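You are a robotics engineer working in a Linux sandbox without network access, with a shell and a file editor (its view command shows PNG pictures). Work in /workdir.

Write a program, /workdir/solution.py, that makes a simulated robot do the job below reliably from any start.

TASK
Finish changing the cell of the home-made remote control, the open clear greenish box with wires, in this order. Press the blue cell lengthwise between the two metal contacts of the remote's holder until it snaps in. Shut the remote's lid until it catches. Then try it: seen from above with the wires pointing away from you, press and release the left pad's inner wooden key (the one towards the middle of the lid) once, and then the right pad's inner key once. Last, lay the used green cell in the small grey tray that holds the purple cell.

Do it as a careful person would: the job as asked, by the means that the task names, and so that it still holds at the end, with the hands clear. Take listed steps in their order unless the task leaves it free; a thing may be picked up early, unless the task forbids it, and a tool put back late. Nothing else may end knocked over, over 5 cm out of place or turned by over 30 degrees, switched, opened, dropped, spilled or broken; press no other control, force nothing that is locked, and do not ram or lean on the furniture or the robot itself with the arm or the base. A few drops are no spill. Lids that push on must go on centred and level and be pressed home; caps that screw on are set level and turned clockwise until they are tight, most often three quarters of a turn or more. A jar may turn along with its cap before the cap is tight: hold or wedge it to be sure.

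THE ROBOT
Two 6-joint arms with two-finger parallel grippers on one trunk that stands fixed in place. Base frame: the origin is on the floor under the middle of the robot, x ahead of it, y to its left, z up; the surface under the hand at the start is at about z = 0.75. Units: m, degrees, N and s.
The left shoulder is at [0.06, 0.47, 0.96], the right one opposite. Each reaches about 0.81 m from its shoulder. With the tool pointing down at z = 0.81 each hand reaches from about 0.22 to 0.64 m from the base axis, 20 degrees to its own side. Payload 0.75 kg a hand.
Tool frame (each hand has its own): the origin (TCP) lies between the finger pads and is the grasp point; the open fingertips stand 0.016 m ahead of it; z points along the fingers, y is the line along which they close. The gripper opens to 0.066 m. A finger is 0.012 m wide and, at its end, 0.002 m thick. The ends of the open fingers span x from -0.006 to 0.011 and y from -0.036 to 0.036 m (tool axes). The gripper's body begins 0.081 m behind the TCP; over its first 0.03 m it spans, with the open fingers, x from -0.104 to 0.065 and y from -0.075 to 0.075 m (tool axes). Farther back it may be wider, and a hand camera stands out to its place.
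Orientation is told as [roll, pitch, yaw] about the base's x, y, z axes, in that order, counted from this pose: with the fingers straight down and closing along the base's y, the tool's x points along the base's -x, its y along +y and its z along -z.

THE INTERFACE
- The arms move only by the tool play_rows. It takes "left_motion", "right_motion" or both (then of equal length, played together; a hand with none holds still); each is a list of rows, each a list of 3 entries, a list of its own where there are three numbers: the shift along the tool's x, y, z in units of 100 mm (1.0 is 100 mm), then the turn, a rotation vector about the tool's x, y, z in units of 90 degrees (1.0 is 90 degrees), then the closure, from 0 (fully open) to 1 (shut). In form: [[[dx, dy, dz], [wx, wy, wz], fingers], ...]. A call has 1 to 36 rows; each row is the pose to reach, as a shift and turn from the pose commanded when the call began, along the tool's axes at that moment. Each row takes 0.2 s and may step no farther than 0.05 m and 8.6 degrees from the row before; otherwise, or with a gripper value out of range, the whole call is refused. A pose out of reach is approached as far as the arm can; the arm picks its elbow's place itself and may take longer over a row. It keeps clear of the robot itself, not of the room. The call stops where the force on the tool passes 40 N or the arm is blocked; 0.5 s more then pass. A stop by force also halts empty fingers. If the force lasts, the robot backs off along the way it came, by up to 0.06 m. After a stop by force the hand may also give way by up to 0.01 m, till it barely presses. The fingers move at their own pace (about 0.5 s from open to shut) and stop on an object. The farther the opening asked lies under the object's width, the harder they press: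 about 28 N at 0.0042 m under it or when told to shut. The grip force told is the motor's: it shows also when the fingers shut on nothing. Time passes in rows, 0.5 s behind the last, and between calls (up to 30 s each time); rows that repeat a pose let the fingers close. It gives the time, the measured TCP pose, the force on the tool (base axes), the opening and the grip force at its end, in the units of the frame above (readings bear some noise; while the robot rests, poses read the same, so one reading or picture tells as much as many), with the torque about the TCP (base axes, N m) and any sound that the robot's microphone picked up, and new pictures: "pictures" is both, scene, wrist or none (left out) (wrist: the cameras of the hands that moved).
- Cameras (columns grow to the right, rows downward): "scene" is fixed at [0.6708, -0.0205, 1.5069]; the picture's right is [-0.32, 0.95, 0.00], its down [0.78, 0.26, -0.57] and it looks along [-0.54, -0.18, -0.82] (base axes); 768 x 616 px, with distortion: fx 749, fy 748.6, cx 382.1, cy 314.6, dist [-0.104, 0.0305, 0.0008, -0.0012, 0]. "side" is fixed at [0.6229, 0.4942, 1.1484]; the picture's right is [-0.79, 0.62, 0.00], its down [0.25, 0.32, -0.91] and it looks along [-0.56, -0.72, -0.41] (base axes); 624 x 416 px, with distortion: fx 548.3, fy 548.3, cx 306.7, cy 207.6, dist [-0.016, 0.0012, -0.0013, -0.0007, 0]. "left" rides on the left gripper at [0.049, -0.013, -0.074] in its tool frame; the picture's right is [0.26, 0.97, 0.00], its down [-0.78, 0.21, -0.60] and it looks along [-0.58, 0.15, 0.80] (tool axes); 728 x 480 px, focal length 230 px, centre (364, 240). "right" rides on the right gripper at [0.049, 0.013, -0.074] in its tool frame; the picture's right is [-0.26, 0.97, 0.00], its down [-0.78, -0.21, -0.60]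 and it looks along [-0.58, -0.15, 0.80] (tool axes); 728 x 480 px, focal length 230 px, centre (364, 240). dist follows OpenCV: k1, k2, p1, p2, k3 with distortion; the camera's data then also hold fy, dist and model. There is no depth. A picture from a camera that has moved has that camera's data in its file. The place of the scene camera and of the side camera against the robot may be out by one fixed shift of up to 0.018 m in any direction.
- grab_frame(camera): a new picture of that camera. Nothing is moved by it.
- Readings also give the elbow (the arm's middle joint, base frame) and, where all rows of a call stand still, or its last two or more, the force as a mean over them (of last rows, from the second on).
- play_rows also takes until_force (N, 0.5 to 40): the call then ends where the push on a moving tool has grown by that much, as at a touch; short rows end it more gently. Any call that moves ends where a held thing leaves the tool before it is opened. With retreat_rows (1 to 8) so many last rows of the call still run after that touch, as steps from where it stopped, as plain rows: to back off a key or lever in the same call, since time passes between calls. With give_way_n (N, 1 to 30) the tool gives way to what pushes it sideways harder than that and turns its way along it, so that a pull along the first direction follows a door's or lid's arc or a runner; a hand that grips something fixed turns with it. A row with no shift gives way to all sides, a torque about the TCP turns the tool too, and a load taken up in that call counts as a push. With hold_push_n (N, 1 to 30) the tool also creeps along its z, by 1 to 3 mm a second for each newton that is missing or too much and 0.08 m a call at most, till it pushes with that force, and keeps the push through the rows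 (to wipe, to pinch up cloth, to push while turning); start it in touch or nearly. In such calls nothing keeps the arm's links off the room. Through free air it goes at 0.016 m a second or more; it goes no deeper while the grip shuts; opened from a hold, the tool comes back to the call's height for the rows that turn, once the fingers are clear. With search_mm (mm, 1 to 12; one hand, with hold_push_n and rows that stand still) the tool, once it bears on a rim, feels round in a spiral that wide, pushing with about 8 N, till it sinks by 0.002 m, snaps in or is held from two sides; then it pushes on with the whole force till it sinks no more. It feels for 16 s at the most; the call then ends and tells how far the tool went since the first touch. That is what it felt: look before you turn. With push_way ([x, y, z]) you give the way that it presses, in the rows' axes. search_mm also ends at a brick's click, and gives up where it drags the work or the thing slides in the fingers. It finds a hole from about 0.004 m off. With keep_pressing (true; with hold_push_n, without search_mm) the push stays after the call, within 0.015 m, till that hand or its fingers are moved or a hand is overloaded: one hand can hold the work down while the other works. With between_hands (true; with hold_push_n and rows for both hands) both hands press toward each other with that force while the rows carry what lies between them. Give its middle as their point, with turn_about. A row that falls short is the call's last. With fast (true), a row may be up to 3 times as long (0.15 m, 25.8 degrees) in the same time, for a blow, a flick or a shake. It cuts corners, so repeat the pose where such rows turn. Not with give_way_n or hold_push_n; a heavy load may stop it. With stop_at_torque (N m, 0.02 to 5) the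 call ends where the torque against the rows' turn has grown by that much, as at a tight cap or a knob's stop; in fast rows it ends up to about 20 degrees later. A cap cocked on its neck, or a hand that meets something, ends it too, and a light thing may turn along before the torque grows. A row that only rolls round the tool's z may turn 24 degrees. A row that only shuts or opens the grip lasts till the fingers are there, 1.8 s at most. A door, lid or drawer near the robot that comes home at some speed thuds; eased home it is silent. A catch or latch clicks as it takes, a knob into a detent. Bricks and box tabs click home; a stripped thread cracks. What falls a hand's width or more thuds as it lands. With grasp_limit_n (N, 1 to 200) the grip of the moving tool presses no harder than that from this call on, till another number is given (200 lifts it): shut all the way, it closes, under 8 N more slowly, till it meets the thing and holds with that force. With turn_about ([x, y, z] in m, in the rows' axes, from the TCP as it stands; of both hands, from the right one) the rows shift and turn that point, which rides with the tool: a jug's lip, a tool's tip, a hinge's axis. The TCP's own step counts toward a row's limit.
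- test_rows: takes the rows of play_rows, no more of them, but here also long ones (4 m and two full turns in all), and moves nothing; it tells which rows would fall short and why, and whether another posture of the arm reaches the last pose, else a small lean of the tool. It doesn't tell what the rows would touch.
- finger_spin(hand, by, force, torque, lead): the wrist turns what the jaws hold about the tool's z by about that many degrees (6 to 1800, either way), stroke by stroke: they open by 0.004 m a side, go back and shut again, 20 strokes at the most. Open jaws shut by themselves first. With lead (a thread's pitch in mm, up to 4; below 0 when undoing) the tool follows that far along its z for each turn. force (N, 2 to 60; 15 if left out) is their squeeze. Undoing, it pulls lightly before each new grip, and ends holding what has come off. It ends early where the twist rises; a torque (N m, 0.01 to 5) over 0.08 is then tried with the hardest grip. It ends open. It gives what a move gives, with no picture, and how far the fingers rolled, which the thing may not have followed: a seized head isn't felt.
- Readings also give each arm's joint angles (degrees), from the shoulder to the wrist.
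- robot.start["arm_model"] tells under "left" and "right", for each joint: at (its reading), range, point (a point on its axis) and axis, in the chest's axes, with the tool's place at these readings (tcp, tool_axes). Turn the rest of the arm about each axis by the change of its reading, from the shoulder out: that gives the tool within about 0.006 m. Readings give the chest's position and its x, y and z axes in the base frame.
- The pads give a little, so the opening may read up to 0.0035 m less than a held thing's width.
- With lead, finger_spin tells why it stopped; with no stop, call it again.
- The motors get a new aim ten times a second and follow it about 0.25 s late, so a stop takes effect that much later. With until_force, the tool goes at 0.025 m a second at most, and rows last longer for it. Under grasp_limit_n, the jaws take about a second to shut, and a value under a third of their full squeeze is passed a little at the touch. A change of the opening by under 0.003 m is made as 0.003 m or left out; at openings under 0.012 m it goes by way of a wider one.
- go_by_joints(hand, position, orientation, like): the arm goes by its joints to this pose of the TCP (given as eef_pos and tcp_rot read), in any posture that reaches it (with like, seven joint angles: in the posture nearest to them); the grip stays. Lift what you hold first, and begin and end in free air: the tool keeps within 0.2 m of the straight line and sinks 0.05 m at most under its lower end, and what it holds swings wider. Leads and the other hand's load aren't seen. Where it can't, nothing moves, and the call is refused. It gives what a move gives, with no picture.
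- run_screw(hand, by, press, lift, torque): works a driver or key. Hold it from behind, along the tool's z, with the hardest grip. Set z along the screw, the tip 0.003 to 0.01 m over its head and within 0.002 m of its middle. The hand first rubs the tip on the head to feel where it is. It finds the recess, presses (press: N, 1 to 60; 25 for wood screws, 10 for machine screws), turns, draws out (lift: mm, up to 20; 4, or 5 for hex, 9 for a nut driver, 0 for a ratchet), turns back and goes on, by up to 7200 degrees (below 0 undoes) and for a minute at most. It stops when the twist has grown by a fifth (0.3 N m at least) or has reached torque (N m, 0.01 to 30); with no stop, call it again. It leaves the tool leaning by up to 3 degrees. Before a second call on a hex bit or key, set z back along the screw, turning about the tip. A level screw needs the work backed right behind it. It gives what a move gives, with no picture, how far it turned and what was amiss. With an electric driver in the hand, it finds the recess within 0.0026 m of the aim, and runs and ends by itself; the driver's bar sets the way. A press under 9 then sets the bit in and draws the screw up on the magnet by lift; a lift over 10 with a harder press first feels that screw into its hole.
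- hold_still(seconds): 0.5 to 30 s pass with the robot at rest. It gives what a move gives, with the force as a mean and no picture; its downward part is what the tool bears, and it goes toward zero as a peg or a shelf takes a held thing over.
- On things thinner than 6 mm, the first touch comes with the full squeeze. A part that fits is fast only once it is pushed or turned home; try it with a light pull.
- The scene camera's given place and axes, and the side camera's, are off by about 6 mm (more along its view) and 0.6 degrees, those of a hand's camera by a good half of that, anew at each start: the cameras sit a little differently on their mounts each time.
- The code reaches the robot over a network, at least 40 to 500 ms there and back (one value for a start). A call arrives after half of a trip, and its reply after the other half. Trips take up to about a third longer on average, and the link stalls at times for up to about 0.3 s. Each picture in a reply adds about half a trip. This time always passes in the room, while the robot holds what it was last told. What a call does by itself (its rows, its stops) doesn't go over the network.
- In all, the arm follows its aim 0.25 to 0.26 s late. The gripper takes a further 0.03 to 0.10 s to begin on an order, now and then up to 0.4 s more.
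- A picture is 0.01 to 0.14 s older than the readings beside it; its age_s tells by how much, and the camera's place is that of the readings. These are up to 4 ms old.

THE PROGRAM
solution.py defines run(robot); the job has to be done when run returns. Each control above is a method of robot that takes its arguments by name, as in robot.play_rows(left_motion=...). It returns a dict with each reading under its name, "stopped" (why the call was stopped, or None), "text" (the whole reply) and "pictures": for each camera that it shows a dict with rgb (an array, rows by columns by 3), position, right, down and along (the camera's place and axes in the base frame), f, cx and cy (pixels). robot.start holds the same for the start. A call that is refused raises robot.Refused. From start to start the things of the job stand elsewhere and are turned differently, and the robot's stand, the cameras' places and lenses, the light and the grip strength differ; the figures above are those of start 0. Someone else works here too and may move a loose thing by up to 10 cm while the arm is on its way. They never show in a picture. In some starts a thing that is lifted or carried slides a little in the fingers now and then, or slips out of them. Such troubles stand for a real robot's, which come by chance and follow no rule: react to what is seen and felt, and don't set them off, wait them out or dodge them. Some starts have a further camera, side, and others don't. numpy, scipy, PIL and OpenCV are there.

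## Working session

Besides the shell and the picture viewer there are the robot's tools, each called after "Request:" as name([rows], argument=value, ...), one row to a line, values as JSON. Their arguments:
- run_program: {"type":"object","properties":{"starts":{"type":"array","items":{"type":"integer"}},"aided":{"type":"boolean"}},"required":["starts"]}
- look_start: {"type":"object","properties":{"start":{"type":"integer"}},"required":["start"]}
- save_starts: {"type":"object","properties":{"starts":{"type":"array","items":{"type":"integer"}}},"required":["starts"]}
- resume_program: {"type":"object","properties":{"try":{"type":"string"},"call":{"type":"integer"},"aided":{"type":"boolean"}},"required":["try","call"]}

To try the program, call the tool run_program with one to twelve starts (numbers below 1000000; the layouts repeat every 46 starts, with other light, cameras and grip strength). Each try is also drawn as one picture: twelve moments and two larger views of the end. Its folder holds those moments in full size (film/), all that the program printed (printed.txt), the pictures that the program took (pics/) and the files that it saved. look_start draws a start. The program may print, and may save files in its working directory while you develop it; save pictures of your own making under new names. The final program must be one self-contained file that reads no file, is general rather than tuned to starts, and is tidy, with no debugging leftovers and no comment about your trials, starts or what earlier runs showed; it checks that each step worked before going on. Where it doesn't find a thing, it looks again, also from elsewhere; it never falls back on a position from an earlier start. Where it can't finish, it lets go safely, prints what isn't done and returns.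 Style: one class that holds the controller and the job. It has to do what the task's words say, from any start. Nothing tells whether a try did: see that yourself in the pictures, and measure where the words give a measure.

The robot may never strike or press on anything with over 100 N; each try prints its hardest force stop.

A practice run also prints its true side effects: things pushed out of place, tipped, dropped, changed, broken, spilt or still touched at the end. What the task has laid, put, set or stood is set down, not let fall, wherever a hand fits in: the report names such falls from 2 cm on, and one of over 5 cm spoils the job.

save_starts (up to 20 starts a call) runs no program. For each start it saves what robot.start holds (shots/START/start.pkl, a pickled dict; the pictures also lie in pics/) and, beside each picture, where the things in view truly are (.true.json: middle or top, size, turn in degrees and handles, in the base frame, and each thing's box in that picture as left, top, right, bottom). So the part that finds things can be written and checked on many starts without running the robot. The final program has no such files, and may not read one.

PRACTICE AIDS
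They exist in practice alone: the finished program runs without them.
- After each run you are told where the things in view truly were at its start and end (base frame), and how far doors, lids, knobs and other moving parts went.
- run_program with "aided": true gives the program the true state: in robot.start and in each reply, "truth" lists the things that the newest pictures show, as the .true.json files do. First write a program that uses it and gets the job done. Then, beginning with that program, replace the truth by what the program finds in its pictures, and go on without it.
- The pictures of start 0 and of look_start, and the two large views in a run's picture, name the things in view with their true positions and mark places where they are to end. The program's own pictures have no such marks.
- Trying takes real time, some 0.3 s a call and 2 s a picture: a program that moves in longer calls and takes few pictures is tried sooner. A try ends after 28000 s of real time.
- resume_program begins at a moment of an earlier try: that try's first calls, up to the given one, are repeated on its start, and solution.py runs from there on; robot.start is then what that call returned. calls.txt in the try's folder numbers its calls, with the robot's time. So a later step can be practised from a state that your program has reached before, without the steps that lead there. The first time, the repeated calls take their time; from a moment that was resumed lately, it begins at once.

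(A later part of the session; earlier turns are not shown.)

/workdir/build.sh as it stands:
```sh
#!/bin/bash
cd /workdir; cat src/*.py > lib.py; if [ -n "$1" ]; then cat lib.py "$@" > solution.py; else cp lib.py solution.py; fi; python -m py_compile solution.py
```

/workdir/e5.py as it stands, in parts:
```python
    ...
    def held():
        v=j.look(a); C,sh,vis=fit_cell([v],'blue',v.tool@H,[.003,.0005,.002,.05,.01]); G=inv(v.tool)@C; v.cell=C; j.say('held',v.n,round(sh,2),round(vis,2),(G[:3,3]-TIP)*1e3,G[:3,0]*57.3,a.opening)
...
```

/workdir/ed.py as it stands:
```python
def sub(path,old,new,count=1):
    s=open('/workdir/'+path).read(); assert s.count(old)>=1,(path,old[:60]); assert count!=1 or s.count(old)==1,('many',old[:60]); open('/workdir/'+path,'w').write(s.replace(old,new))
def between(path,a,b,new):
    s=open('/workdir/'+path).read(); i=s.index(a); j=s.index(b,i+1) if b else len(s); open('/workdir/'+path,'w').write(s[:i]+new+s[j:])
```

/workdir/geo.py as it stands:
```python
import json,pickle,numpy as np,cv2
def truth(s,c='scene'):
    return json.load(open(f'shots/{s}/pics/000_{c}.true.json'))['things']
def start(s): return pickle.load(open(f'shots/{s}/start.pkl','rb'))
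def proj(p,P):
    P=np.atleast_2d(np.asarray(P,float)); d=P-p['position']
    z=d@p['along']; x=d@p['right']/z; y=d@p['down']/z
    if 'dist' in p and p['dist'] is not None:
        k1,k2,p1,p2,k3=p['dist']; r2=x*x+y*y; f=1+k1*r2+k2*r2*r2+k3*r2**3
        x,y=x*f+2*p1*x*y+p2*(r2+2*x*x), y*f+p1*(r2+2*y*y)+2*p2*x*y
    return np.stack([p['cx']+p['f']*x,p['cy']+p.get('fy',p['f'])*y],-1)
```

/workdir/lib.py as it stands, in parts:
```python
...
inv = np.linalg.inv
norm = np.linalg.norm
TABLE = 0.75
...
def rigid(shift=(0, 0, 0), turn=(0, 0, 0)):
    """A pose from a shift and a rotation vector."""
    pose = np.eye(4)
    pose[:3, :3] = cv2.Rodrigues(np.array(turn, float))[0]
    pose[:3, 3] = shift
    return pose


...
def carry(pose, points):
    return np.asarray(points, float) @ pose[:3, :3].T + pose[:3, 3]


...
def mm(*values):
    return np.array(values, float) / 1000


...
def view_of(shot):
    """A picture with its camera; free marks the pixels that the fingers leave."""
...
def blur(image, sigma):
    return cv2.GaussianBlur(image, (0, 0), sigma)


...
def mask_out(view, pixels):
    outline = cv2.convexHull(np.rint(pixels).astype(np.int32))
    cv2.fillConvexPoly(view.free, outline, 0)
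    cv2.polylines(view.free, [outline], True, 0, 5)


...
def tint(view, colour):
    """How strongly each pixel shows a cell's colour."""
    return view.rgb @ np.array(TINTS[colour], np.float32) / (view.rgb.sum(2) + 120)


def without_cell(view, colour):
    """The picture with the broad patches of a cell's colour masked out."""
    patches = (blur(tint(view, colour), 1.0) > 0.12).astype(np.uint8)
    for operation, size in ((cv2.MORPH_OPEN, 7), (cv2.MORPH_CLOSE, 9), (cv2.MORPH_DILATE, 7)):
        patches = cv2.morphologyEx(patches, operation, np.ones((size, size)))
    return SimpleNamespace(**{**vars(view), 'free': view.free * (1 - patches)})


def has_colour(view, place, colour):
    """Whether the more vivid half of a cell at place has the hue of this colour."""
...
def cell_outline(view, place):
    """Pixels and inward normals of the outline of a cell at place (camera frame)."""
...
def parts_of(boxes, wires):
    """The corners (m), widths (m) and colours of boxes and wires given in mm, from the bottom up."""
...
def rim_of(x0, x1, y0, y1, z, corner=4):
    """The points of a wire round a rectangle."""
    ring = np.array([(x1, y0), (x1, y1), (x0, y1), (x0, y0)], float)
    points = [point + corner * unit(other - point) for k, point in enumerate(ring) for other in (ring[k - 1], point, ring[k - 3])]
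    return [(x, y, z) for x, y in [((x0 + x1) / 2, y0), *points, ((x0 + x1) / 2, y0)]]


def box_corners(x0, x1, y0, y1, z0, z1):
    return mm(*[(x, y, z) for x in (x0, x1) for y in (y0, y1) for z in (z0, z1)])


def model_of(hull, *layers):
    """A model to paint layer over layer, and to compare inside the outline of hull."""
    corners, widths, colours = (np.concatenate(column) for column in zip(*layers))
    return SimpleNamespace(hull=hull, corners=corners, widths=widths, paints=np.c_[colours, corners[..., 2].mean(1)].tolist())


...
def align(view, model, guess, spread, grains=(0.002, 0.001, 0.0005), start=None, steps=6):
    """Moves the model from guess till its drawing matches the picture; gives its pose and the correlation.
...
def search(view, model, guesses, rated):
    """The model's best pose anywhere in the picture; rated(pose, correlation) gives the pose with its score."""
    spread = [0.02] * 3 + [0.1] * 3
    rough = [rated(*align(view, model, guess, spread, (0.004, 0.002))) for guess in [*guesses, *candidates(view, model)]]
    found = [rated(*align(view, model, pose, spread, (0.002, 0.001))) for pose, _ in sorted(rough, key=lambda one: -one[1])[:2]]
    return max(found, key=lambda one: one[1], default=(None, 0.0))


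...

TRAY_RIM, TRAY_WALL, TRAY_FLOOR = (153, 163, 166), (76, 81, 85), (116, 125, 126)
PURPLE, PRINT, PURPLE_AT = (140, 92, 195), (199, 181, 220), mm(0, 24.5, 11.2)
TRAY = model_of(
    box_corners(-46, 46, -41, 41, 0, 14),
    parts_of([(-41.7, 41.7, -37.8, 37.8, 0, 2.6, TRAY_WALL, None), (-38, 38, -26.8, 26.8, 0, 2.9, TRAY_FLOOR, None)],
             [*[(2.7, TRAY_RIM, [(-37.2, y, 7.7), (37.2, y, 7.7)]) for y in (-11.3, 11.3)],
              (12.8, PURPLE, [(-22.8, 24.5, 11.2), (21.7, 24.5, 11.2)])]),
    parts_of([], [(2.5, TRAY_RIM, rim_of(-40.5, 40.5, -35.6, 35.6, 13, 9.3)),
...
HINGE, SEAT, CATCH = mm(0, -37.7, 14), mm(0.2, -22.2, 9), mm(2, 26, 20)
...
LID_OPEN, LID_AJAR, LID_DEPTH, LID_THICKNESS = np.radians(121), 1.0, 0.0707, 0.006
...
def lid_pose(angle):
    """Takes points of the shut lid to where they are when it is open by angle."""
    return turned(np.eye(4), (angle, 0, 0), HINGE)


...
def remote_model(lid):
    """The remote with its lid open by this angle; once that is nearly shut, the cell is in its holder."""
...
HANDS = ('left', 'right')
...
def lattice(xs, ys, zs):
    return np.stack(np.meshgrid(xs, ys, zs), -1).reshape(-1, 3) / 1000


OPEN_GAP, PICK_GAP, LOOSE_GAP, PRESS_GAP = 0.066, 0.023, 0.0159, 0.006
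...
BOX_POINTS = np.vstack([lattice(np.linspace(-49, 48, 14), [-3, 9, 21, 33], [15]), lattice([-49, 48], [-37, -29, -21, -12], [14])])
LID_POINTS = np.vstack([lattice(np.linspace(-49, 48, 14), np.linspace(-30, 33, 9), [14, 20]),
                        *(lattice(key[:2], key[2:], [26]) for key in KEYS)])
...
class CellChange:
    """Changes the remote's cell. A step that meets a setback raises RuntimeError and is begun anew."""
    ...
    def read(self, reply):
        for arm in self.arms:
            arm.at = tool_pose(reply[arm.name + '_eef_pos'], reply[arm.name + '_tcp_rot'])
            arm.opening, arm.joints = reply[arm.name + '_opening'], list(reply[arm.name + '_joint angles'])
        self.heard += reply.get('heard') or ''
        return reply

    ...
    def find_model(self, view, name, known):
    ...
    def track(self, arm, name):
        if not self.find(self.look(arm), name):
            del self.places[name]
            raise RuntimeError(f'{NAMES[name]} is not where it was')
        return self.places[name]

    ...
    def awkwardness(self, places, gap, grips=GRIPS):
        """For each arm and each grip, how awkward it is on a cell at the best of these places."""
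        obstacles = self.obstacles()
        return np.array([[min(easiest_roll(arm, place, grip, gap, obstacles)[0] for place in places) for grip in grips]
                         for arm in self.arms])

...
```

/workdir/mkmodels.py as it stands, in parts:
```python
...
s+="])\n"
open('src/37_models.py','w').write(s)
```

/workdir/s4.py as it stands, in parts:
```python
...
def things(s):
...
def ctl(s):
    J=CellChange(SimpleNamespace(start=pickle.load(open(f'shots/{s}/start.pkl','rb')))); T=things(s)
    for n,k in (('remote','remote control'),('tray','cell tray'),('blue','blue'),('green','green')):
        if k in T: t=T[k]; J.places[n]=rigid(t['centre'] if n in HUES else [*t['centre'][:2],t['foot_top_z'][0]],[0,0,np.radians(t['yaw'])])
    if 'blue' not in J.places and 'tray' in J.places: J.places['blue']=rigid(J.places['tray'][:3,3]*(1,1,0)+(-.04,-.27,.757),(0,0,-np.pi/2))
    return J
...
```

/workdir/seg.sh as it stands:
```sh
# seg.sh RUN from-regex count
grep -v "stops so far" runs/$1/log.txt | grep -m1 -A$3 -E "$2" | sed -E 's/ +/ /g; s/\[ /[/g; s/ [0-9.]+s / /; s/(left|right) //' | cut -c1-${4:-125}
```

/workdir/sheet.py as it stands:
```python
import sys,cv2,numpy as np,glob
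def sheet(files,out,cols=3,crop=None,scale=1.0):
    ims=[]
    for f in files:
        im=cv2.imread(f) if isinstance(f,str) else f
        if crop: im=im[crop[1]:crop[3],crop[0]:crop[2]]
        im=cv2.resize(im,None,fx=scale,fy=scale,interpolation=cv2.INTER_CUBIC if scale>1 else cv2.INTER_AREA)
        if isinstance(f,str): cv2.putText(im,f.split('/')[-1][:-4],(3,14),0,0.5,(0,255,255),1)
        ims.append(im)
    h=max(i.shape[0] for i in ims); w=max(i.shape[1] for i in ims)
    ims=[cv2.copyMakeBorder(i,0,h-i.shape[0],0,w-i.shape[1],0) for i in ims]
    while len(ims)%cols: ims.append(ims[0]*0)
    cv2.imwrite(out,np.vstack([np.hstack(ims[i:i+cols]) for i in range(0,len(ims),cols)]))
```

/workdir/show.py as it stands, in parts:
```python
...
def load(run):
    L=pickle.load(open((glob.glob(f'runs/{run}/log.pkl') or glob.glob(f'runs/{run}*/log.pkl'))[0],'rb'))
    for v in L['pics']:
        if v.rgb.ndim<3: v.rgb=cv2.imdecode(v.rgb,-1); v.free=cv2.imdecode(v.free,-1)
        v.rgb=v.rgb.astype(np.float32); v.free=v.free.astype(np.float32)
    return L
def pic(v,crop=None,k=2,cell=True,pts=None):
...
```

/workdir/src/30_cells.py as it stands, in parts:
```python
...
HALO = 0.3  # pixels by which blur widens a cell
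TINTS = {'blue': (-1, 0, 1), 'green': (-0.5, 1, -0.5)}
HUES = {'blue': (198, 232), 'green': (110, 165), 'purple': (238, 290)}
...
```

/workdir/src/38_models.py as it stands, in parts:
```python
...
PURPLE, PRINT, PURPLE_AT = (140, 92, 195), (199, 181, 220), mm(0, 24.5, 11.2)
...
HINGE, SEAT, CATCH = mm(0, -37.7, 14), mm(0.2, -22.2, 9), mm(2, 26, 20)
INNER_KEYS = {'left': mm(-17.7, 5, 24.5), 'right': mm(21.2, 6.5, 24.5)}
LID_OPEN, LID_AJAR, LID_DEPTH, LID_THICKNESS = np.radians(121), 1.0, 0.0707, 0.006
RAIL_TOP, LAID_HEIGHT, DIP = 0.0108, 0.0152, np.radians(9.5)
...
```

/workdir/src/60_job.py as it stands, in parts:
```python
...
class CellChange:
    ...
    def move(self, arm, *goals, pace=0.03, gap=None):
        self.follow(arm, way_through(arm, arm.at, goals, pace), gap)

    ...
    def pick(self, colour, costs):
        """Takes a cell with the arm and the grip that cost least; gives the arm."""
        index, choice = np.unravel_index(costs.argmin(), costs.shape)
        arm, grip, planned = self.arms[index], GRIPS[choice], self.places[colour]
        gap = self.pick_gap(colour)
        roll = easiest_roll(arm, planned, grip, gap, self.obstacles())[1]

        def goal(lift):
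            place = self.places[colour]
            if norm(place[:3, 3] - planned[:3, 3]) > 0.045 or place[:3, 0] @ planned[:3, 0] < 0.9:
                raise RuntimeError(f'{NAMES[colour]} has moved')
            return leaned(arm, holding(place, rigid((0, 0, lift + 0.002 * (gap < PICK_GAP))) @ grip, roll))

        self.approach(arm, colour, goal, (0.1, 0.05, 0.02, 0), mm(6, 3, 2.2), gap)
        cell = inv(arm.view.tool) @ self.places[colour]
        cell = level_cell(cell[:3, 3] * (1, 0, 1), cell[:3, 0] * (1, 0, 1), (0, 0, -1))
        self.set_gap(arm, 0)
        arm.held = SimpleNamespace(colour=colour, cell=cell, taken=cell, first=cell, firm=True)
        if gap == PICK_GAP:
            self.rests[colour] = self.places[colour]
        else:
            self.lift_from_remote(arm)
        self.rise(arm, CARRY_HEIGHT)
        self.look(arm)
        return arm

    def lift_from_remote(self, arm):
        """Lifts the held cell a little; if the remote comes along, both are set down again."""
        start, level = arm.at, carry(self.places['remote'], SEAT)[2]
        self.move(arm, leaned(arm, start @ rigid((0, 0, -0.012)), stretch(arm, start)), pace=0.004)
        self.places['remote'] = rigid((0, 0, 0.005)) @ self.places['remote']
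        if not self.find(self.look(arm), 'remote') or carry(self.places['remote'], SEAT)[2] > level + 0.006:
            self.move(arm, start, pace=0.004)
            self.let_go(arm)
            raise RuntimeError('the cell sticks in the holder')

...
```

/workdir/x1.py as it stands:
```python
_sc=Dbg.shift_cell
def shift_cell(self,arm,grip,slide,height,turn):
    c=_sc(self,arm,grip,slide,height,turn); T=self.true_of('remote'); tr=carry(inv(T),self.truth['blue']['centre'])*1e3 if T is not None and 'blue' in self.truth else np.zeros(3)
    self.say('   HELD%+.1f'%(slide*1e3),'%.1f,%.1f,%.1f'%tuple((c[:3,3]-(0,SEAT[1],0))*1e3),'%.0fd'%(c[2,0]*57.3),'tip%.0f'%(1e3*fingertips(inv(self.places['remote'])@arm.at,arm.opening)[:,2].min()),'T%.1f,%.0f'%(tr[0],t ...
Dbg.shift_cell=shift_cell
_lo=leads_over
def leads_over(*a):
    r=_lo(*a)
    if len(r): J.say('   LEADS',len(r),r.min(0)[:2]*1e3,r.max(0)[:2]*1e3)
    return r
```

View /workdir/v/a.png

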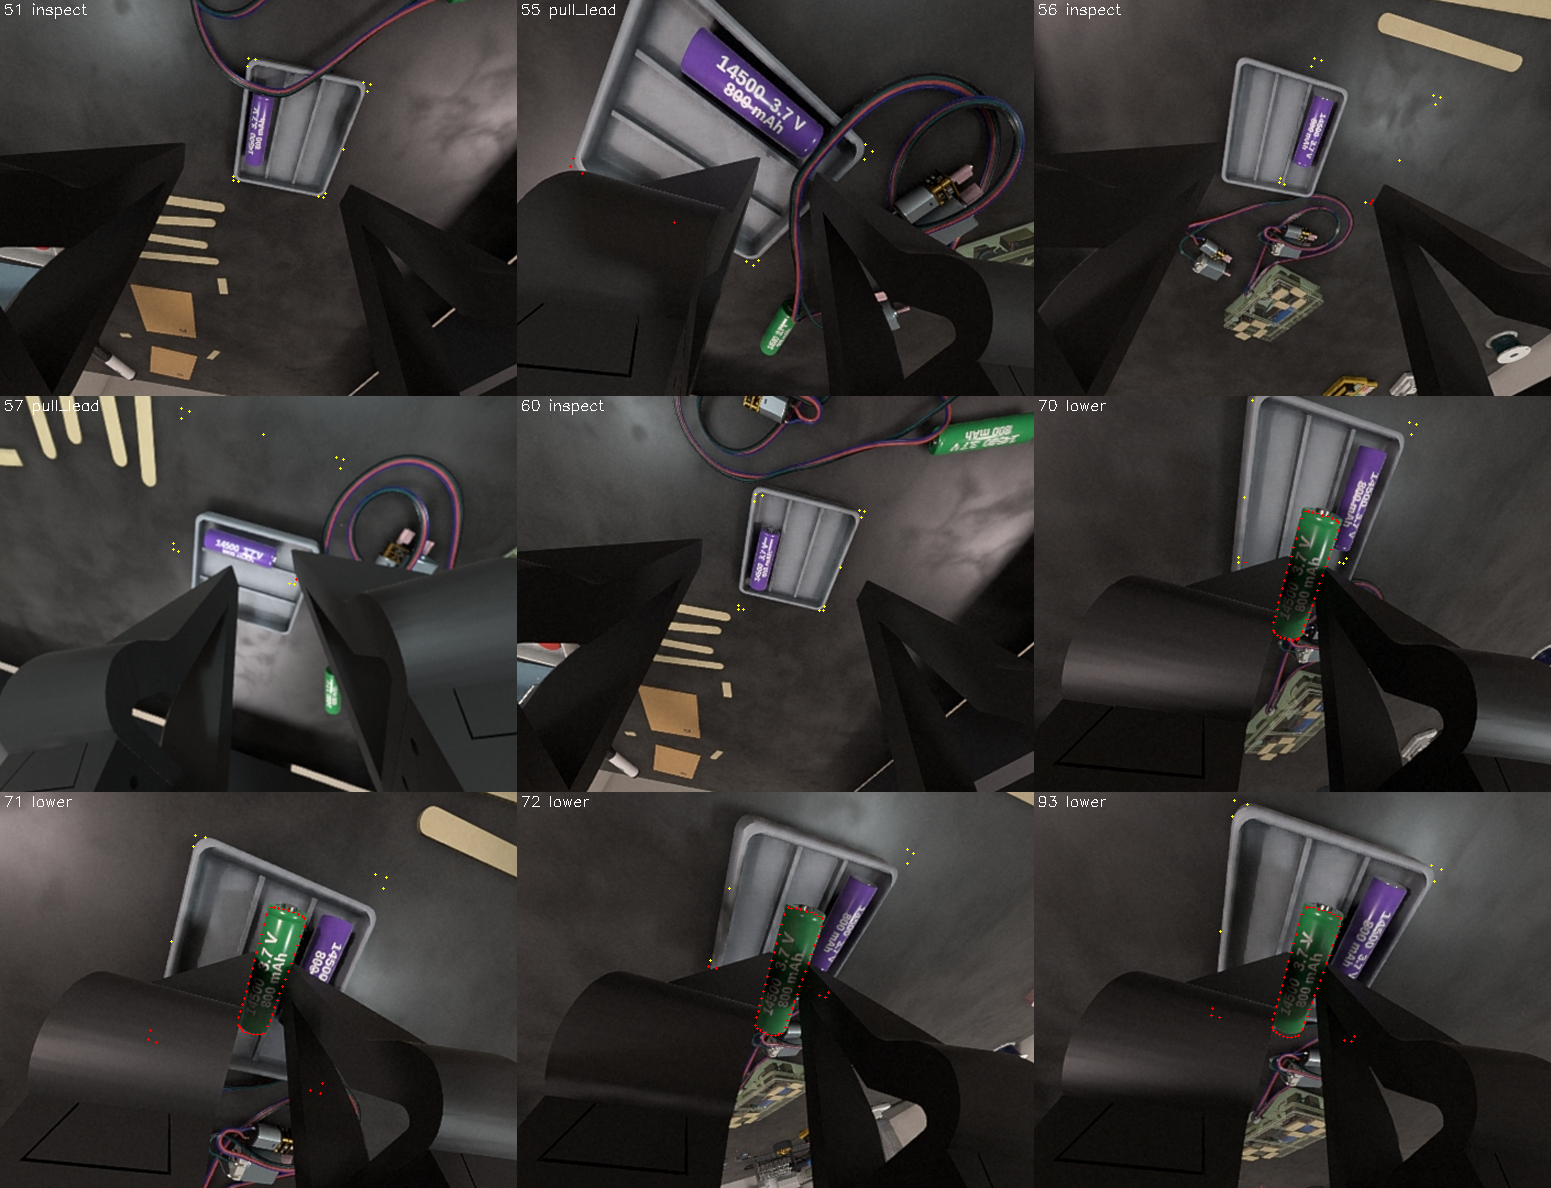

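```bash
cd /workdir; python - <<'E'
from ed import *
sub('src/30_cells.py',"""TINTS = {'blue': (-1, 0, 1), 'green': (-0.5, 1, -0.5)}""","""TINTS = {'blue': (-1, 0, 1), 'green': (-0.5, 1, -0.5), 'purple': (0.6, -1.7, 1.1)}""")
between('src/37_models.py',"PURPLE, PRINT, PURPLE_AT","",'') if False else None
s=open('src/37_models.py').read(); print('TRAY_RIM' in s)
E
grep -n "TRAY_RIM" src/*.py | cut -c1-60; cat rtray.py | head -40
```

```text
False
src/38_models.py:9:TRAY_RIM, TRAY_WALL, TRAY_FLOOR = (153, 1
src/38_models.py:14:             [*[(2.7, TRAY_RIM, [(-37.2,
src/38_models.py:16:    parts_of([], [(2.5, TRAY_RIM, rim_of
from refine2 import *
from show import load
S=dict(rim=[150,160,168],wall=[75,82,88],floor=[130,140,148],purple=[100,60,150],white=[190,180,215],div=[145,155,162],
 outer=[41.5,36.5,0.],inner=[36.,30.,3.],r=[4.,40.5,35.5,13.,6.],d=[2.,11.5,38.,7.],p=[12.5,-23,23,24,10.5],w=[1.5,-17,15,23,27,16.])
def build(S):
    o,i,r,d,p,w=(S[k] for k in('outer','inner','r','d','p','w'))
    return model_of(box_corners(-46,46,-41,41,0,14),parts_of([(-o[0],o[0],-o[1],o[1],0,o[2]+1,S['wall'],None),(-i[0],i[0],-i[1],i[1],0,i[2],S['floor'],None)],
      [(d[0],S['div'],[(-d[2],y,d[3]),(d[2],y,d[3])]) for y in(-d[1],d[1])]+[(p[0],S['purple'],[(p[1],p[3],p[4]),(p[2],p[3],p[4])])]),
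      parts_of([],[(r[0],S['rim'],rim_of(-r[1],r[1],-r[2],r[2],r[3],r[4]))]+[(min(w[0],1.89),S['white'],[(w[1],y,w[5]),(w[2],y,w[5])]) for y in w[3:5]]))
def views(runs):
    V=[]
    for r in runs:
        for v in load(r)['pics']:
            if v.cam in HANDS and ('tray' in v.found or v.tag=='put' and 'green' in str(v.held) and 'tray' in v.known):
                if hasattr(v,'inhand'): mask_out(v,cell_outline(v,inv(v.pose)@v.tool@v.inhand)[0])
                v.obj=v.found.get('tray',v.known.get('tray')); V.append(v)
    return V
if __name__=='__main__':
    import sys
    V=views(sys.argv[1:]); V=V[::len(V)//30+1]
    if os.path.exists('tray.pkl'): S=pickle.load(open('tray.pkl','rb'))
    P=[((k,i),5.) for k in('rim','wall','floor','purple','white','div') for i in range(3)]+[((k,i),.3) for k in('outer','inner','r','d','p','w') for i in range(len(S[k])) if (k,i) not in(('r',1),('r',3))]
    S=refine(S,P,V,build,'tray.pkl',10,0.0007)
    print({k:[round(float(x),1) for x in v] for k,v in S.items()}); print([round(v.score,2) for v in V])
    from t3 import pair,sheet
    M=build(S); sheet([pair(v,M,v.obj,800) for v in (V[0],V[1],V[2],V[-1])],'v/a.png',2)
```

```bash
cd /workdir; python - <<'E'
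from ed import *
between('src/38_models.py',"PURPLE, PRINT, PURPLE_AT","HINGE, SEAT, CATCH",'''TRAY = model_of(
    box_corners(-46, 46, -41, 41, 0, 14),
    parts_of([(-41.7, 41.7, -37.8, 37.8, 0, 2.6, TRAY_WALL, None), (-38, 38, -26.8, 26.8, 0, 2.9, TRAY_FLOOR, None)],
             [(2.7, TRAY_RIM, [(-37.2, y, 7.7), (37.2, y, 7.7)]) for y in (-11.3, 11.3)]),
    parts_of([], [(2.5, TRAY_RIM, rim_of(-40.5, 40.5, -35.6, 35.6, 13, 9.3))]))
OUTER_SLOTS = [rigid(mm(0, y, 11.2)) for y in (-24.5, 24.5)]

''')
between('src/30_cells.py',"def without_cell(","def has_colour(",'''def without_cells(view, colours):
    """The picture with the broad patches of these cells' colours masked out."""
    patches = np.any([blur(tint(view, colour), 1.0) > 0.12 for colour in colours], axis=0).astype(np.uint8)
    for operation, size in ((cv2.MORPH_OPEN, 7), (cv2.MORPH_CLOSE, 9), (cv2.MORPH_DILATE, 7)):
        patches = cv2.morphologyEx(patches, operation, np.ones((size, size)))
    return SimpleNamespace(**{**vars(view), 'free': view.free * (1 - patches)})


''')
between('src/60_job.py',"    def find_model(","    def track(",'''    def find_model(self, view, name, known):
        def rated(place, score):
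            if name == 'tray':
                score += 0.1 if any(has_colour(view, place @ slot, 'purple') for slot in OUTER_SLOTS) else -0.1
            return place, score * (abs(place[2, 3] - TABLE) < 0.06 and place[2, 2] > 0.7)

        if name == 'tray':
            model, bare = TRAY, without_cells(view, ('purple', 'green'))
        else:
            model, bare = remote_model(self.lid), without_cells(view, ('blue',)) if self.lid > LID_AJAR else view
        found = [] if known is None else [rated(*align(bare, model, known, [0.006] * 3 + [0.03] * 3, (0.003, 0.0015, 0.0007)))]
        if not found or found[0][1] < 0.55:
            found.append(search(bare, model, [place for place, _ in found], rated))
        scores = [score + 0.1 * (known is not None and index == 0) for index, (_, score) in enumerate(found)]
        return found[np.argmax(scores)][0] if max(scores) > 0.48 else None

''')
E
./build.sh dbg.py x1.py
cat > tr1.py <<'E'
from show import *
import lib,glob,os,time
from s4 import things
from multiprocessing import Pool
def one(arg):
    out=[]
    SC=[]
    def spy(f):
        def g(*a,**k):
            r=f(*a,**k); SC.append(round(float(r[1]),2)); return r
        return g
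    if not hasattr(lib,'_spied'):
        lib._a,lib._s,lib._spied=lib.align,lib.search,1
    lib.align,lib.search=spy(lib._a),spy(lib._s)
    J=SimpleNamespace(lid=0)
    if isinstance(arg,int):
        st=pickle.load(open(f'shots/{arg}/start.pkl','rb')); t=things(arg).get('cell tray')
        if t is None: return []
        V=[(c,view_of(st['pictures'][c]),None,t) for c in('scene',)]
    else:
        V=[]
        for v in load(arg)['pics']:
            if 'tray' in v.found or (v.cam in HANDS and v.tag=='lower' and v.held and v.held['colour']=='green' and 'tray' in v.known):
                if hasattr(v,'inhand'): mask_out(v,cell_outline(v,inv(v.pose)@v.tool@v.inhand)[0])
                V.append((v.n,v,v.known.get('tray'),v.truth['cell tray']))
    for n,v,known,t in V:
        del SC[:]; P=lib.CellChange.find_model(J,v,'tray',known)
        T=rigid([*t['centre'][:2],t['foot_top_z'][0]],[0,0,np.radians(t['yaw'])])
        if P is None: out.append(f'{n}:NONE{SC[:1]+SC[1:][-1:]}'); continue
        e=(P[:3,3]-T[:3,3])*1e3; yaw=np.degrees(np.arctan((inv(T)@P)[1,0]/(inv(T)@P)[0,0])); tilt=np.degrees(np.arccos(P[2,2]))
        ref=getattr(v,'found',{}).get('tray')
        d=norm(P[:3,3]-ref[:3,3])*1e3 if ref is not None else 0
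        bad=norm(e)>24 or abs(yaw)>8 or tilt>9
        out.append(f'{n}:{"/".join(str(s)[1:] for s in SC[:1]+SC[1:][-1:])}'+(f' d{d:.0f}' if d>3 else '')+(f' BAD{e.round()} y{yaw:.0f} t{tilt:.0f}' if bad else ''))
    return out
if __name__=='__main__':
    A=list(range(40)) if sys.argv[1]=='s' else sorted(os.path.basename(os.path.dirname(p)) for r in sys.argv[1:] for p in glob.glob(f'runs/{r}*/log.pkl'))
    with Pool(4) as p:
        for a,o in zip(A,p.map(one,A)):
            if o: print(a,' '.join(o),end='\n' if isinstance(a,str) else ' | ')
E
nproc; python tr1.py s; echo; python tr1.py 020 019
```

```text
2
0 scene:NONE[0.42, 0.22] | 1 scene:NONE[0.28, 0.36] | 2 scene:NONE[0.56, 0.25] | 3 scene:NONE[0.52, 0.42] | 4 scene:.38/.52 BAD[-15. -10.  31.] y-81 t12 | 5 scene:NONE[0.47, 0.29] | 6 scene:NONE[0.58, 0.3] | 7 scene:NONE[0.56, 0.45] | 8 scene:NONE[0.33, 0.32] | 10 scene:NONE[0.51, 0.45] | 11 scene:NONE[0.38, 0.1] | 12 scene:NONE[0.43, 0.4] | 13 scene:NONE[0.4, 0.09] | 14 scene:0.09/.52 BAD[-3. -2.  8.] y-82 t11 | 15 scene:NONE[-0.09, 0.34] | 16 scene:NONE[0.46, 0.45] | 17 scene:NONE[0.06, 0.37] | 19 scene:0.09/.71 | 21 scene:NONE[0.0, 0.28] | 22 scene:NONE[0.39, 0.24] | 25 scene:NONE[0.4, 0.46] | 26 scene:NONE[0.43, 0.24] | 27 scene:NONE[0.44, 0.14] | 29 scene:NONE[0.44, 0.25] | 30 scene:NONE[0.64, 0.46] | 31 scene:NONE[0.4, 0.15] | 32 scene:NONE[0.59, 0.31] | 33 scene:NONE[0.05, 0.13] | 34 scene:NONE[0.67, 0.39] | 36 scene:NONE[-0.1, 0.37] | 37 scene:.77/.56 BAD[-16.  -3.  19.] y-81 t13 | 39 scene:NONE[0.23, 0.16] | 
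019_start1 68:NONE[0.28, 0.37] 69:.76 77:.89 78:.68 79:.65 80:.75 81:.71 82:.82 83:.73 84:.7 85:.63 86:.68
019_start15 55:NONE[-0.03, -0.03] 56:NONE[0.03, 0.32] 64:.61 65:.54 66:.51 67:.49 68:.61
019_start16 60:NONE[0.46, 0.41] 61:NONE[0.1, 0.3] 70:NONE[0.0, 0.42] 71:.7 72:.4/.56 73:.77 74:.7 75:.84 76:.72 77:.69 78:.64 79:.63
019_start25 178:NONE[0.42, 0.46] 179:.28/.81 d8 187:.11/.8 BAD[ 4. -9.  6.] y-9 t17 188:.33/.84 BAD[ 2. -4.  2.] y-4 t11 189:.35/.4 d13 BAD[ 1. -1.  5.] y-6 t14 190:.58 BAD[ -5. -14.   7.] y-7 t16 191:.58 BAD[ -5. -14.   7.] y-7 t15 192:.49 BAD[  0. -11.   3.] y-6 t11
019_start31 106:NONE[0.4, 0.15] 107:.73 115:.75 116:.45 117:.72 118:.75 119:.69 120:.73 121:.68 122:.66
019_start6 65:NONE[0.6, 0.29] 66:.32/.64 d26 74:NONE[0.0, -0.06] 75:.68 76:.47 77:.76 78:.59 79:.83 80:.71 81:.68 82:.63 83:.62
020_start29 55:NONE[0.43, 0.23] 56:.31/.58 d20 64:.79 65:.75 66:.7 67:.64 68:.59
020_start30 50:.67/.48 d27 BAD[ 10. -15.  -0.] y-81 t23 51:NONE[0.07, 0.29] 52:.64 53:.64 54:.63 55:.63 56:NONE[0.33, 0.24] 57:NONE[0.06, 0.41] 59:.73/.57 d5 BAD[  9. -17.  -2.] y-81 t23 60:NONE[0.01, 0.25] 69:NONE[0.19, 0.3] 70:NONE[0.27, 0.43] 71:.17/.87 d5 72:NONE[0.27, 0.36] 73:NONE[0.13, 0.27] 74:.02/.81 BAD[-4.  4. 11.] y7 t9 78:.73/.57 d5 BAD[  9. -16.  -2.] y-81 t23 79:NONE[0.01, 0.25] 87:NONE[0.2, 0.27] 88:.24/.58 d4 BAD[ -4.  22. -14.] y-83 t8 89:.08/.91 d5 90:NONE[0.28, 0.34] 91:NONE[0.21, 0.32] 92:.14/.78 93:.49 d4 BAD[-3.  7. 10.] y7 t13 94:.54 BAD[-1.  7.  7.] y7 t12 95:.59 BAD[-2.  7.  7.] y7 t11 96:.41/.65 d7
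020_start31 99:NONE[0.39, 0.16] 100:.73 108:.73 109:.74 110:.71 111:.76 112:.72 113:.72 114:.69 115:.68
020_start36 147:NONE[-0.07, 0.38] 148:.43/.53 156:.66 157:.07/.65 BAD[-3. -6.  7.] y1 t11 158:NONE[0.07, 0.16] 159:.75 160:.49 d5 161:.67 162:.64 163:.69
020_start6 82:NONE[0.58, 0.29] 83:.24/.63 d25 91:NONE[0.0, 0.22] 92:.69 93:.46 94:.78 95:.64 96:.86 97:.72 98:.69 99:.62 100:.63
```

```bash
cd /workdir; cp old/src_ctx7/30_cells.py src/; python - <<'E'
from ed import *
between('src/38_models.py',"TRAY = model_of(","HINGE, SEAT, CATCH",'''PURPLE, PRINT, PURPLE_AT = (140, 92, 195), (199, 181, 220), mm(0, 24.5, 11.2)
TRAYS = [model_of(  # the purple cell may lie anywhere along its slot
    box_corners(-46, 46, -41, 41, 0, 14),
    parts_of([(-41.7, 41.7, -37.8, 37.8, 0, 2.6, TRAY_WALL, None), (-38, 38, -26.8, 26.8, 0, 2.9, TRAY_FLOOR, None)],
             [*[(2.7, TRAY_RIM, [(-37.2, y, 7.7), (37.2, y, 7.7)]) for y in (-11.3, 11.3)],
              (12.8, PURPLE, [(x - 22.8, 24.5, 11.2), (x + 21.7, 24.5, 11.2)])]),
    parts_of([], [(2.5, TRAY_RIM, rim_of(-40.5, 40.5, -35.6, 35.6, 13, 9.3)),
                  *[(1.9, PRINT, [(x - 14.6, y, 15.5), (x + 15.4, y, 15.5)]) for y in (22.7, 28)]])) for x in (0, -10, 10)]

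''')
between('src/60_job.py',"    def find_model(","    def track(",'''    def find_model(self, view, name, known):
        def rated(place, score):
            if name == 'tray':
                score += 0.17 if has_colour(view, place @ rigid(PURPLE_AT), 'purple') else -0.17
                score -= max(0, norm(place[:2, 2]) - 0.1)
            return place, score * (abs(place[2, 3] - TABLE) < 0.06 and place[2, 2] > 0.7)

        models = TRAYS if name == 'tray' else [remote_model(self.lid)]
        if name == 'remote' and self.lid > LID_AJAR:
            view = without_cell(view, 'blue')
        near = [] if known is None else [
            rated(*align(view, model, known, [0.006] * 3 + [0.03] * 3, (0.003, 0.0015, 0.0007))) for model in models]
        found = [(place, score + 0.1) for place, score in near]
        if not any(score > 0.55 for _, score in near):
            found += [search(view, model, [place for place, _ in near], rated) for model in models]
        place, score = max(found, key=lambda one: one[1])
        return place if score > 0.48 else None

''')
E
./build.sh dbg.py x1.py
sed -i 's/del SC\[:\]; P=lib.CellChange.find_model(J,v,.tray.,known)/del SC[:]; P=lib.CellChange.find_model(J,v,"tray",known); SC[:]=([max(SC[:3])] if known is not None else [])+([max(SS)] if SS else []); del SS[:]/; s/lib.align,lib.search=spy(lib._a),spy(lib._s)/SS=[]; lib.align,lib.search=spy(lib._a,SC),spy(lib._s,SS)/; s/def spy(f):/def spy(f,SC):/; s/Pool(4)/Pool(2)/' tr1.py
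time python tr1.py s; echo; python tr1.py 020 019
```

```text
0 scene:.86 | 1 scene:.87 | 2 scene:.84 BAD[-17.  17.   1.] y2 t2 | 3 scene:.97 | 4 scene:.95 | 5 scene:.9 | 6 scene:.87 | 7 scene:.84 BAD[-5. 10. 29.] y0 t2 | 8 scene:.93 BAD[15. -1. 19.] y0 t0 | 10 scene:.0 BAD[-7.  3. 29.] y-0 t1 | 11 scene:.82 BAD[ 1. -8. 27.] y-1 t1 | 12 scene:.92 | 13 scene:.83 | 14 scene:.89 | 15 scene:.91 | 16 scene:.94 | 17 scene:.91 | 19 scene:.91 | 21 scene:.86 BAD[-9. -5. 23.] y1 t2 | 22 scene:.79 | 25 scene:.87 BAD[17. -2. 25.] y1 t3 | 26 scene:.85 | 27 scene:NONE[0.24] | 29 scene:.86 | 30 scene:.85 BAD[12.  5. 21.] y-0 t1 | 31 scene:.77 BAD[ 4. -5. 24.] y0 t3 | 32 scene:.88 | 33 scene:NONE[0.18] | 34 scene:.89 | 36 scene:.91 | 37 scene:.94 | 39 scene:.65 BAD[-13.  36. -19.] y0 t4 | 
019_start1 68:.88 69:.82 77:.89 78:.65 79:.65 80:.74 81:.69 82:.8 83:.78 84:.72 85:.63 86:.62
019_start15 55:.9 56:.4 d16 64:.56 65:.58 66:.52 67:.46 68:.55
019_start16 60:.94 61:.18/.0 70:NONE[0.0, 0.07] 71:.65 72:.66 73:.78 74:.76 75:.86 76:.78 77:.7 78:.65 79:.63
019_start25 178:.87 BAD[17. -3. 26.] y1 t3 179:.63 187:.62 188:.22/.83 BAD[ 2. -4.  2.] y-4 t13 189:.41/.68 BAD[ -1. -14.   7.] y-7 t16 190:.54 BAD[ -5. -14.   6.] y-7 t15 191:.53 BAD[ -5. -14.   6.] y-7 t14 192:.42/.67
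019_start31 106:.77 BAD[ 4. -6. 24.] y0 t3 107:.8 115:.75 116:.49 117:.72 118:.76 119:.78 120:.75 121:.69 122:.63
019_start6 65:.87 66:.85 74:NONE[0.0, 0.16] 75:.63 76:.51 77:.76 78:.66 79:.81 80:.79 81:.74 82:.67 83:.62
020_start29 55:.86 56:.85 64:.77 65:.82 66:.74 67:.65 68:.54
020_start30 50:.82 51:.09/.83 52:.66 53:.61 54:.59 55:.61 56:.26/.67 d52 BAD[-13.   0.   1.] y6 t10 57:.06/.64 d50 59:.75 d28 60:0.02/.73 d13 69:.15/.71 BAD[-10.  33. -19.] y2 t8 70:.14/.77 d7 71:.21/.94 d7 72:.29/.62 d11 73:.27/.77 d5 74:.04/.78 78:.75 d27 79:0.01/.74 d13 87:.15/.72 BAD[-10.  33. -18.] y1 t7 88:.14/.74 d9 89:.22/.96 d8 90:.29/.63 d10 91:.31/.8 d5 92:.2/.76 93:.45/.67 d4 BAD[-3.  6.  2.] y6 t18 94:.45/.68 d4 BAD[-2.  7.  2.] y7 t14 95:.45/.67 BAD[-3.  7.  4.] y6 t18 96:.37/.56 d4
020_start31 99:.77 BAD[ 4. -6. 24.] y0 t3 100:.8 108:.75 109:.65 110:.7/.53 111:.77 112:.78 113:.75 114:.71 115:.63
020_start36 147:.91 148:.59 156:.66/.59 BAD[35. -3. -7.] y-87 t0 157:.59 158:NONE[0.07, -0.03] 159:.78 160:.76 161:.72 162:.66 163:.62
020_start6 82:.87 83:.85 91:NONE[0.0, 0.16] 92:.64 93:.52 94:.78 95:.73 96:.84 97:.79 98:.73 99:.65 100:.62
real	0m36.177s
user	1m10.967s
sys	0m0.155s
```

```bash
cd /workdir; cat > m1.py <<'E'
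from show import *
A=[a.split(':') for a in sys.argv[1:]]; L={r:load(r)['pics'] for r in {a[0] for a in A}}
ims=[]
for r,n in A:
    v=L[r][int(n)]; im=pic(v,(130,0,600,400) if v.cam in HANDS else None,1 if v.cam in HANDS else .6); cv2.putText(im,r,(3,32),0,.5,(255,255,255),1); ims.append(im)
sheet(ims,'v/a.png',min(3,len(ims)))
E
python m1.py 019_start16:70 020_start6:91 020_start36:158 019_start25:188 019_start25:190 020_start36:156; grep -E "^ +(69|70|71) " runs/019_start16/log.txt | cut -c1-150;  grep -E "^ +(90|91|92) " runs/020_start6/log.txt | cut -c1-150; grep -E "^ +(156|157|158) " runs/020_start36/log.txt | cut -c1-150
```

```text
(no output)
```

View /workdir/v/a.png

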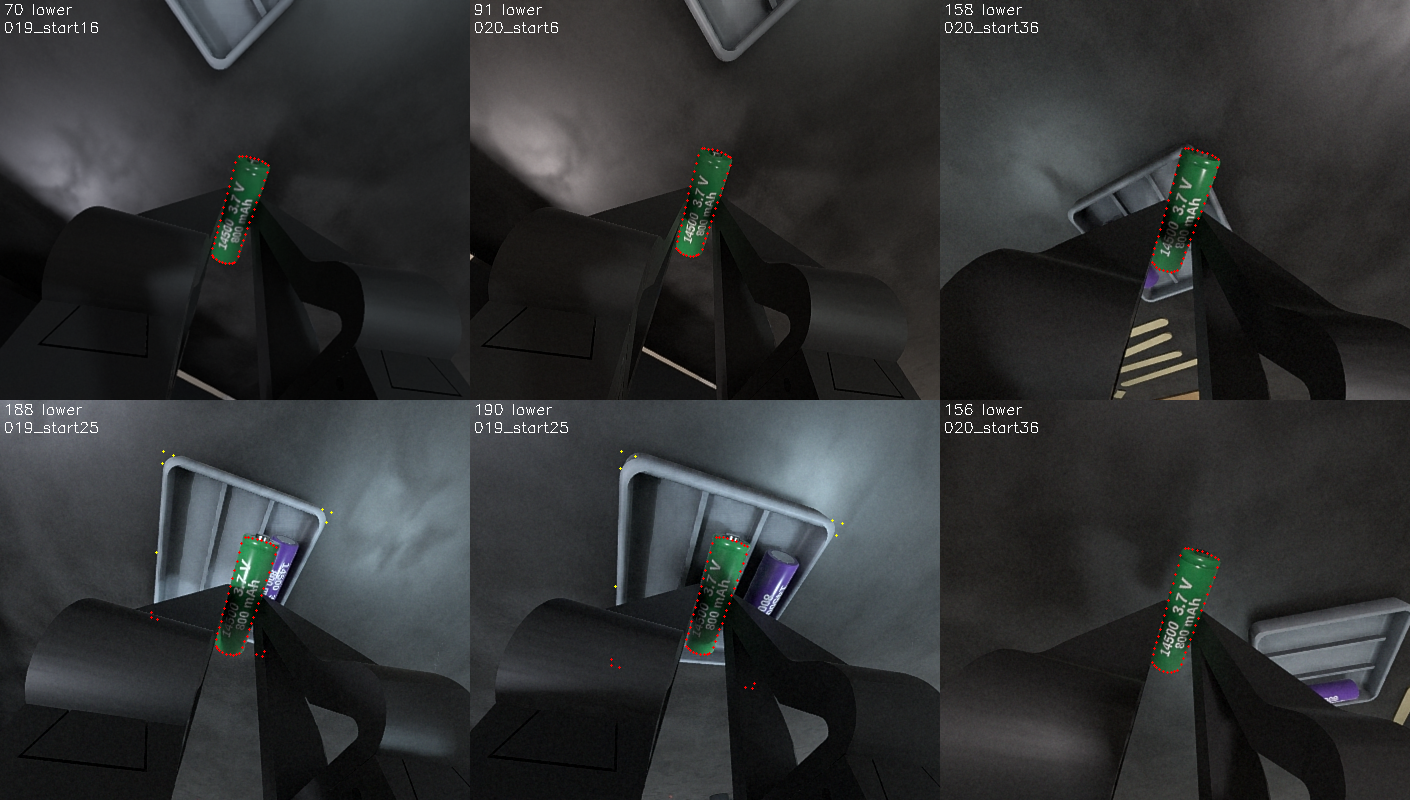

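```bash
cd /workdir; cat > s11.py <<'E'
from s4 import *
for s in range(40):
    J=ctl(s); P=J.places
    if 'remote' not in P: print(s,'no remote'); continue
    C=inv(P['remote'])@P['blue'] if 'blue' in P else None
    if C is None: continue
    pts=carry(C,mm(*[(x,0,0) for x in range(-24,25,4)])); lid=carry(lid_pose(LID_OPEN),LID_POINTS); allp=np.vstack([lid,BOX_POINTS])
    d=cKDTree(lid[:,:2]).query(pts[:,:2])[0].min(); d2=cKDTree(allp[:,:2]).query(pts[:,:2])[0].min()
    if d2<.045: print(s,'cell',(C[:2,3]*1e3).round(),'yaw %.0f'%np.degrees(np.arctan2(C[1,0],C[0,0])),'lid %.0f any %.0f'%(d*1e3,d2*1e3),'awk %.1f'%J.awkwardness([P['blue']],PICK_GAP).min())
E
python s11.py; ./seg.sh 020_start36 "uncover_cell" 32 150
```

```text
0 cell [  83. -109.] yaw -19 lid 25 any 25 awk 0.0
4 cell [-88.  58.] yaw 169 lid 96 any 25 awk 0.0
8 cell [ -33. -134.] yaw -72 lid 31 any 31 awk 0.0
10 cell [88. 48.] yaw 87 lid 77 any 39 awk 0.0
12 cell [ 12. -92.] yaw -3 lid 11 any 11 awk 7.7
13 cell [-86. -56.] yaw -87 lid 33 any 33 awk 0.5
18 cell [86.  5.] yaw 88 lid 44 any 37 awk 0.0
19 cell [-52.  80.] yaw 175 lid 119 any 45 awk 0.0
24 cell [92. 70.] yaw 65 lid 96 any 37 awk 0.0
26 cell [ 56. -98.] yaw -15 lid 12 any 12 awk 0.7
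30 cell [-108.   45.] yaw -158 lid 102 any 42 awk 0.0
36 cell [ 51. -62.] yaw 11 lid 1 any 1 awk 1.6
37 cell [  23. -137.] yaw -54 lid 38 any 38 awk 0.0
uncover_cell t=30/21
 inspect blue t=30/21
 survey blue t=30/21
 move 36.4 22 err [-0.2 0.6 6.5] str 0.566 lean 0
 6 scene blue [0.89, 0.96] at[352.4 -170.6 757.2]
 7 blue [0.84] d[-7.1 6.7 -0.1] tip[22.2 6. 99. ]
find_plus_end t=41/27
 groove 7 axis [-0. -1.] 0.26
pick blue t=41/28
 plan total 2.5 here 1.1 side -1.0 off 9 pitch -16 roll -10
 move 50.2 29 err [2.4 0.2 2.4] str 0.640 lean 21
 8 blue [0.77] d[6.3 2.1 7.6] tip[7.8 13.5 89.5]
 9 blue [0.76] d[2.1 -2.5 0.4] tip[3.4 5.7 45.8]
 10 blue [0.8] d[1.2 -1.3 -1.2] tip[5.4 2.9 17.2]
 11 blue [0.79] d[0.5 -1.1 -0.4] tip[6.8 -0.8 -3.6]
 held 12 [0.67, 0.68] 0.0127 [7.6 0.3 -2.1] -12.1 taken [7.6 0. -1.7] -15.1
insert t=61/45
 lower remote t=61/45
 move 64.0 4 err [-1.5 -1.1 -2.8] str 0.679 lean 28
 13 remote [-0.0, 0.79] d[71.6 19.5 10.3] tip[59.1 -55.8 12.7] cell[53.2 -57.8 17.5] [15.1 -9.9] true[52.1 -55.6 34. ] lid 122 rc [478 -99] -114
 held 14 [0.65, 0.54] 0.0127 [4.8 -0.1 0.9] -10.9 taken [7.6 0. -1.7] -15.1
 move 69.9 4 err [-1. 1.8 -2.9] str 0.805 lean 32
 15 remote [-0.02, 0.79] d[78.4 22.9 5.8] tip[55.7 -63.2 11.1] cell[49.6 -62.7 15.8] [-4.4 -10.7] true[51. -57.5 42. ] lid 122 rc [557 -77] -111
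SETBACK 73.4 RuntimeError('the blue cell has slid in the fingers')
recover t=73/71
 set_down t=73/71
 held 17 [0.65, 0.53] 0.0127 [-1. -0.8 8. ] -34.7 taken [7.6 0. -1.7] -15.1
 held 18 [0.67, 0.46] 0.0127 [-1. -0.8 8. ] -34.7 taken [7.6 0. -1.7] -15.1
 move 81.4 4 err [1.7 1.6 2.3] str 0.613 lean 16
 let_go 0.03 t=84/88
inspect remote t=92/92
 move 96.5 14 err [-2.1 2.4 -11.4] str 0.947 lean 22
 19 remote [-0.0, 0.75] d[-147.9 -30.7 -11.2] tip[-91.6 130.2 88.8] lid 121 rc [423 -126] -101
```

```bash
cd /workdir; python - <<'E'
from ed import *
sub('src/60_job.py',"""            self.rests[colour] = self.places[colour]
        else:""","""            self.rests[colour] = self.draw_from_under_lid(arm) @ self.places[colour]
        else:""")
sub('src/60_job.py',"""    def lift_from_remote(self, arm):""",'''    def draw_from_under_lid(self, arm):
        """Carries the held cell low over the table till the open lid no longer hangs over it; gives that shift."""
        remote = self.places['remote']
        x, y, _ = carry(inv(remote) @ arm.at @ arm.held.cell, lattice(range(-24, 25, 8), [0], [0])).T
        depths = y[(abs(x) < 0.062) & (y < HINGE[1]) & (self.lid == LID_OPEN)] + LID_SHADOW
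        shift = rigid(-depths.max(initial=0) * remote[:3, 1])
        if depths.max(initial=0) > 0.003:
            self.move(arm, rigid((0, 0, 0.006)) @ shift @ arm.at, pace=0.008)
        return shift

    def lift_from_remote(self, arm):''')
sub('src/38_models.py',"LID_OPEN, LID_AJAR, LID_DEPTH, LID_THICKNESS = np.radians(121), 1.0, 0.0707, 0.006","LID_OPEN, LID_AJAR = np.radians(121), 1.0\nLID_DEPTH, LID_THICKNESS, LID_SHADOW = mm(70.7, 6, 98)")
E
./build.sh dbg.py x1.py; grep -nE "LEADS|pull_lead|inspect remote|raise_lid|swing_lid|push|heard" runs/020_start31/log.txt | cut -c1-110 | head -50; grep -B1 LEADS runs/020_start31/log.txt | grep remote | cut -c1-150
```

```text
6:inspect remote t=23/13
10:   LEADS 31 [-48.7  -7.3] [-43.  32.]
11:pull_lead remote t=29/19
16:inspect remote t=60/61
65:  !! 157.8 None {'heard': 'snap'}
66:   push 12 'snap' lean 12
72:inspect remote t=162/157
74:   LEADS 82 [-48.7  24. ] [-8. 32.]
75:pull_lead remote t=172/163
81:  !! 190.2 None {'heard': 'click'}
82:inspect remote t=193/199
85:   LEADS 26 [-48.7 -34. ] [-14.1  32. ]
86:pull_lead remote t=198/203
91:inspect remote t=220/239
94:   LEADS 6 [-16.6  32. ] [-14.1  32. ]
95:pull_lead remote t=227/244
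100:inspect remote t=247/279
103:   LEADS 17 [-48.7 -34. ] [-19.7  32. ]
104:raise_lid right t=252/283
108:swing_lid right t=272/305
118:   push 10 '' lean 15
124:   push 16 '' lean 9
132:   push 22 '' lean 7
135:inspect remote t=329/369
141:   push 10 '' lean 7
146:   push 16 '' lean 6
151:   push 22 '' lean 6
154:inspect remote t=367/407
160:   push 10 '' lean 6
165:  !! 390.3 None {'heard': 'click'}
166:   push 16 'click' lean 6
173:  !! 403.5 None {'heard': 'click, click, click'}
174:   push 8 'click, click, click' lean 5
180:  !! 415.3 None {'heard': 'click, click, click'}
181:   push 8 'click, click, click' lean 4
   5 right remote [0.78] 0.1s d[ 8.6 -0.8 -8.2] tip[ 12.5   8.1 105.8] lid 121 rc [465 -27] 110
   39 right remote [0.8] 0.1s d[-1.5 -5.7 -4.7] tip[ 14.4  -4.8 105.9] lid 125 rc [473 -69] 112
   45 right remote [0.74] 0.1s d[-1.9  0.8 -3.2] tip[  9.8  -5.5 106.3] lid 124 rc [ 434 -137] 106
   51 right remote [0.75] 0.1s d[-3.6  0.  -3.4] tip[  7.7  -5.3 106.5] lid 125 rc [ 423 -186] 112
   57 right remote [0.75] 0.1s d[-2.2  1.5 -1.7] tip[  8.5  -0.7 104.6] lid 125 rc [ 386 -216] 116
```

```bash
cd /workdir; python m1.py 020_start31:5 020_start31:9 020_start31:10 020_start31:39 020_start31:43 020_start31:45
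```

```text
(no output)
```

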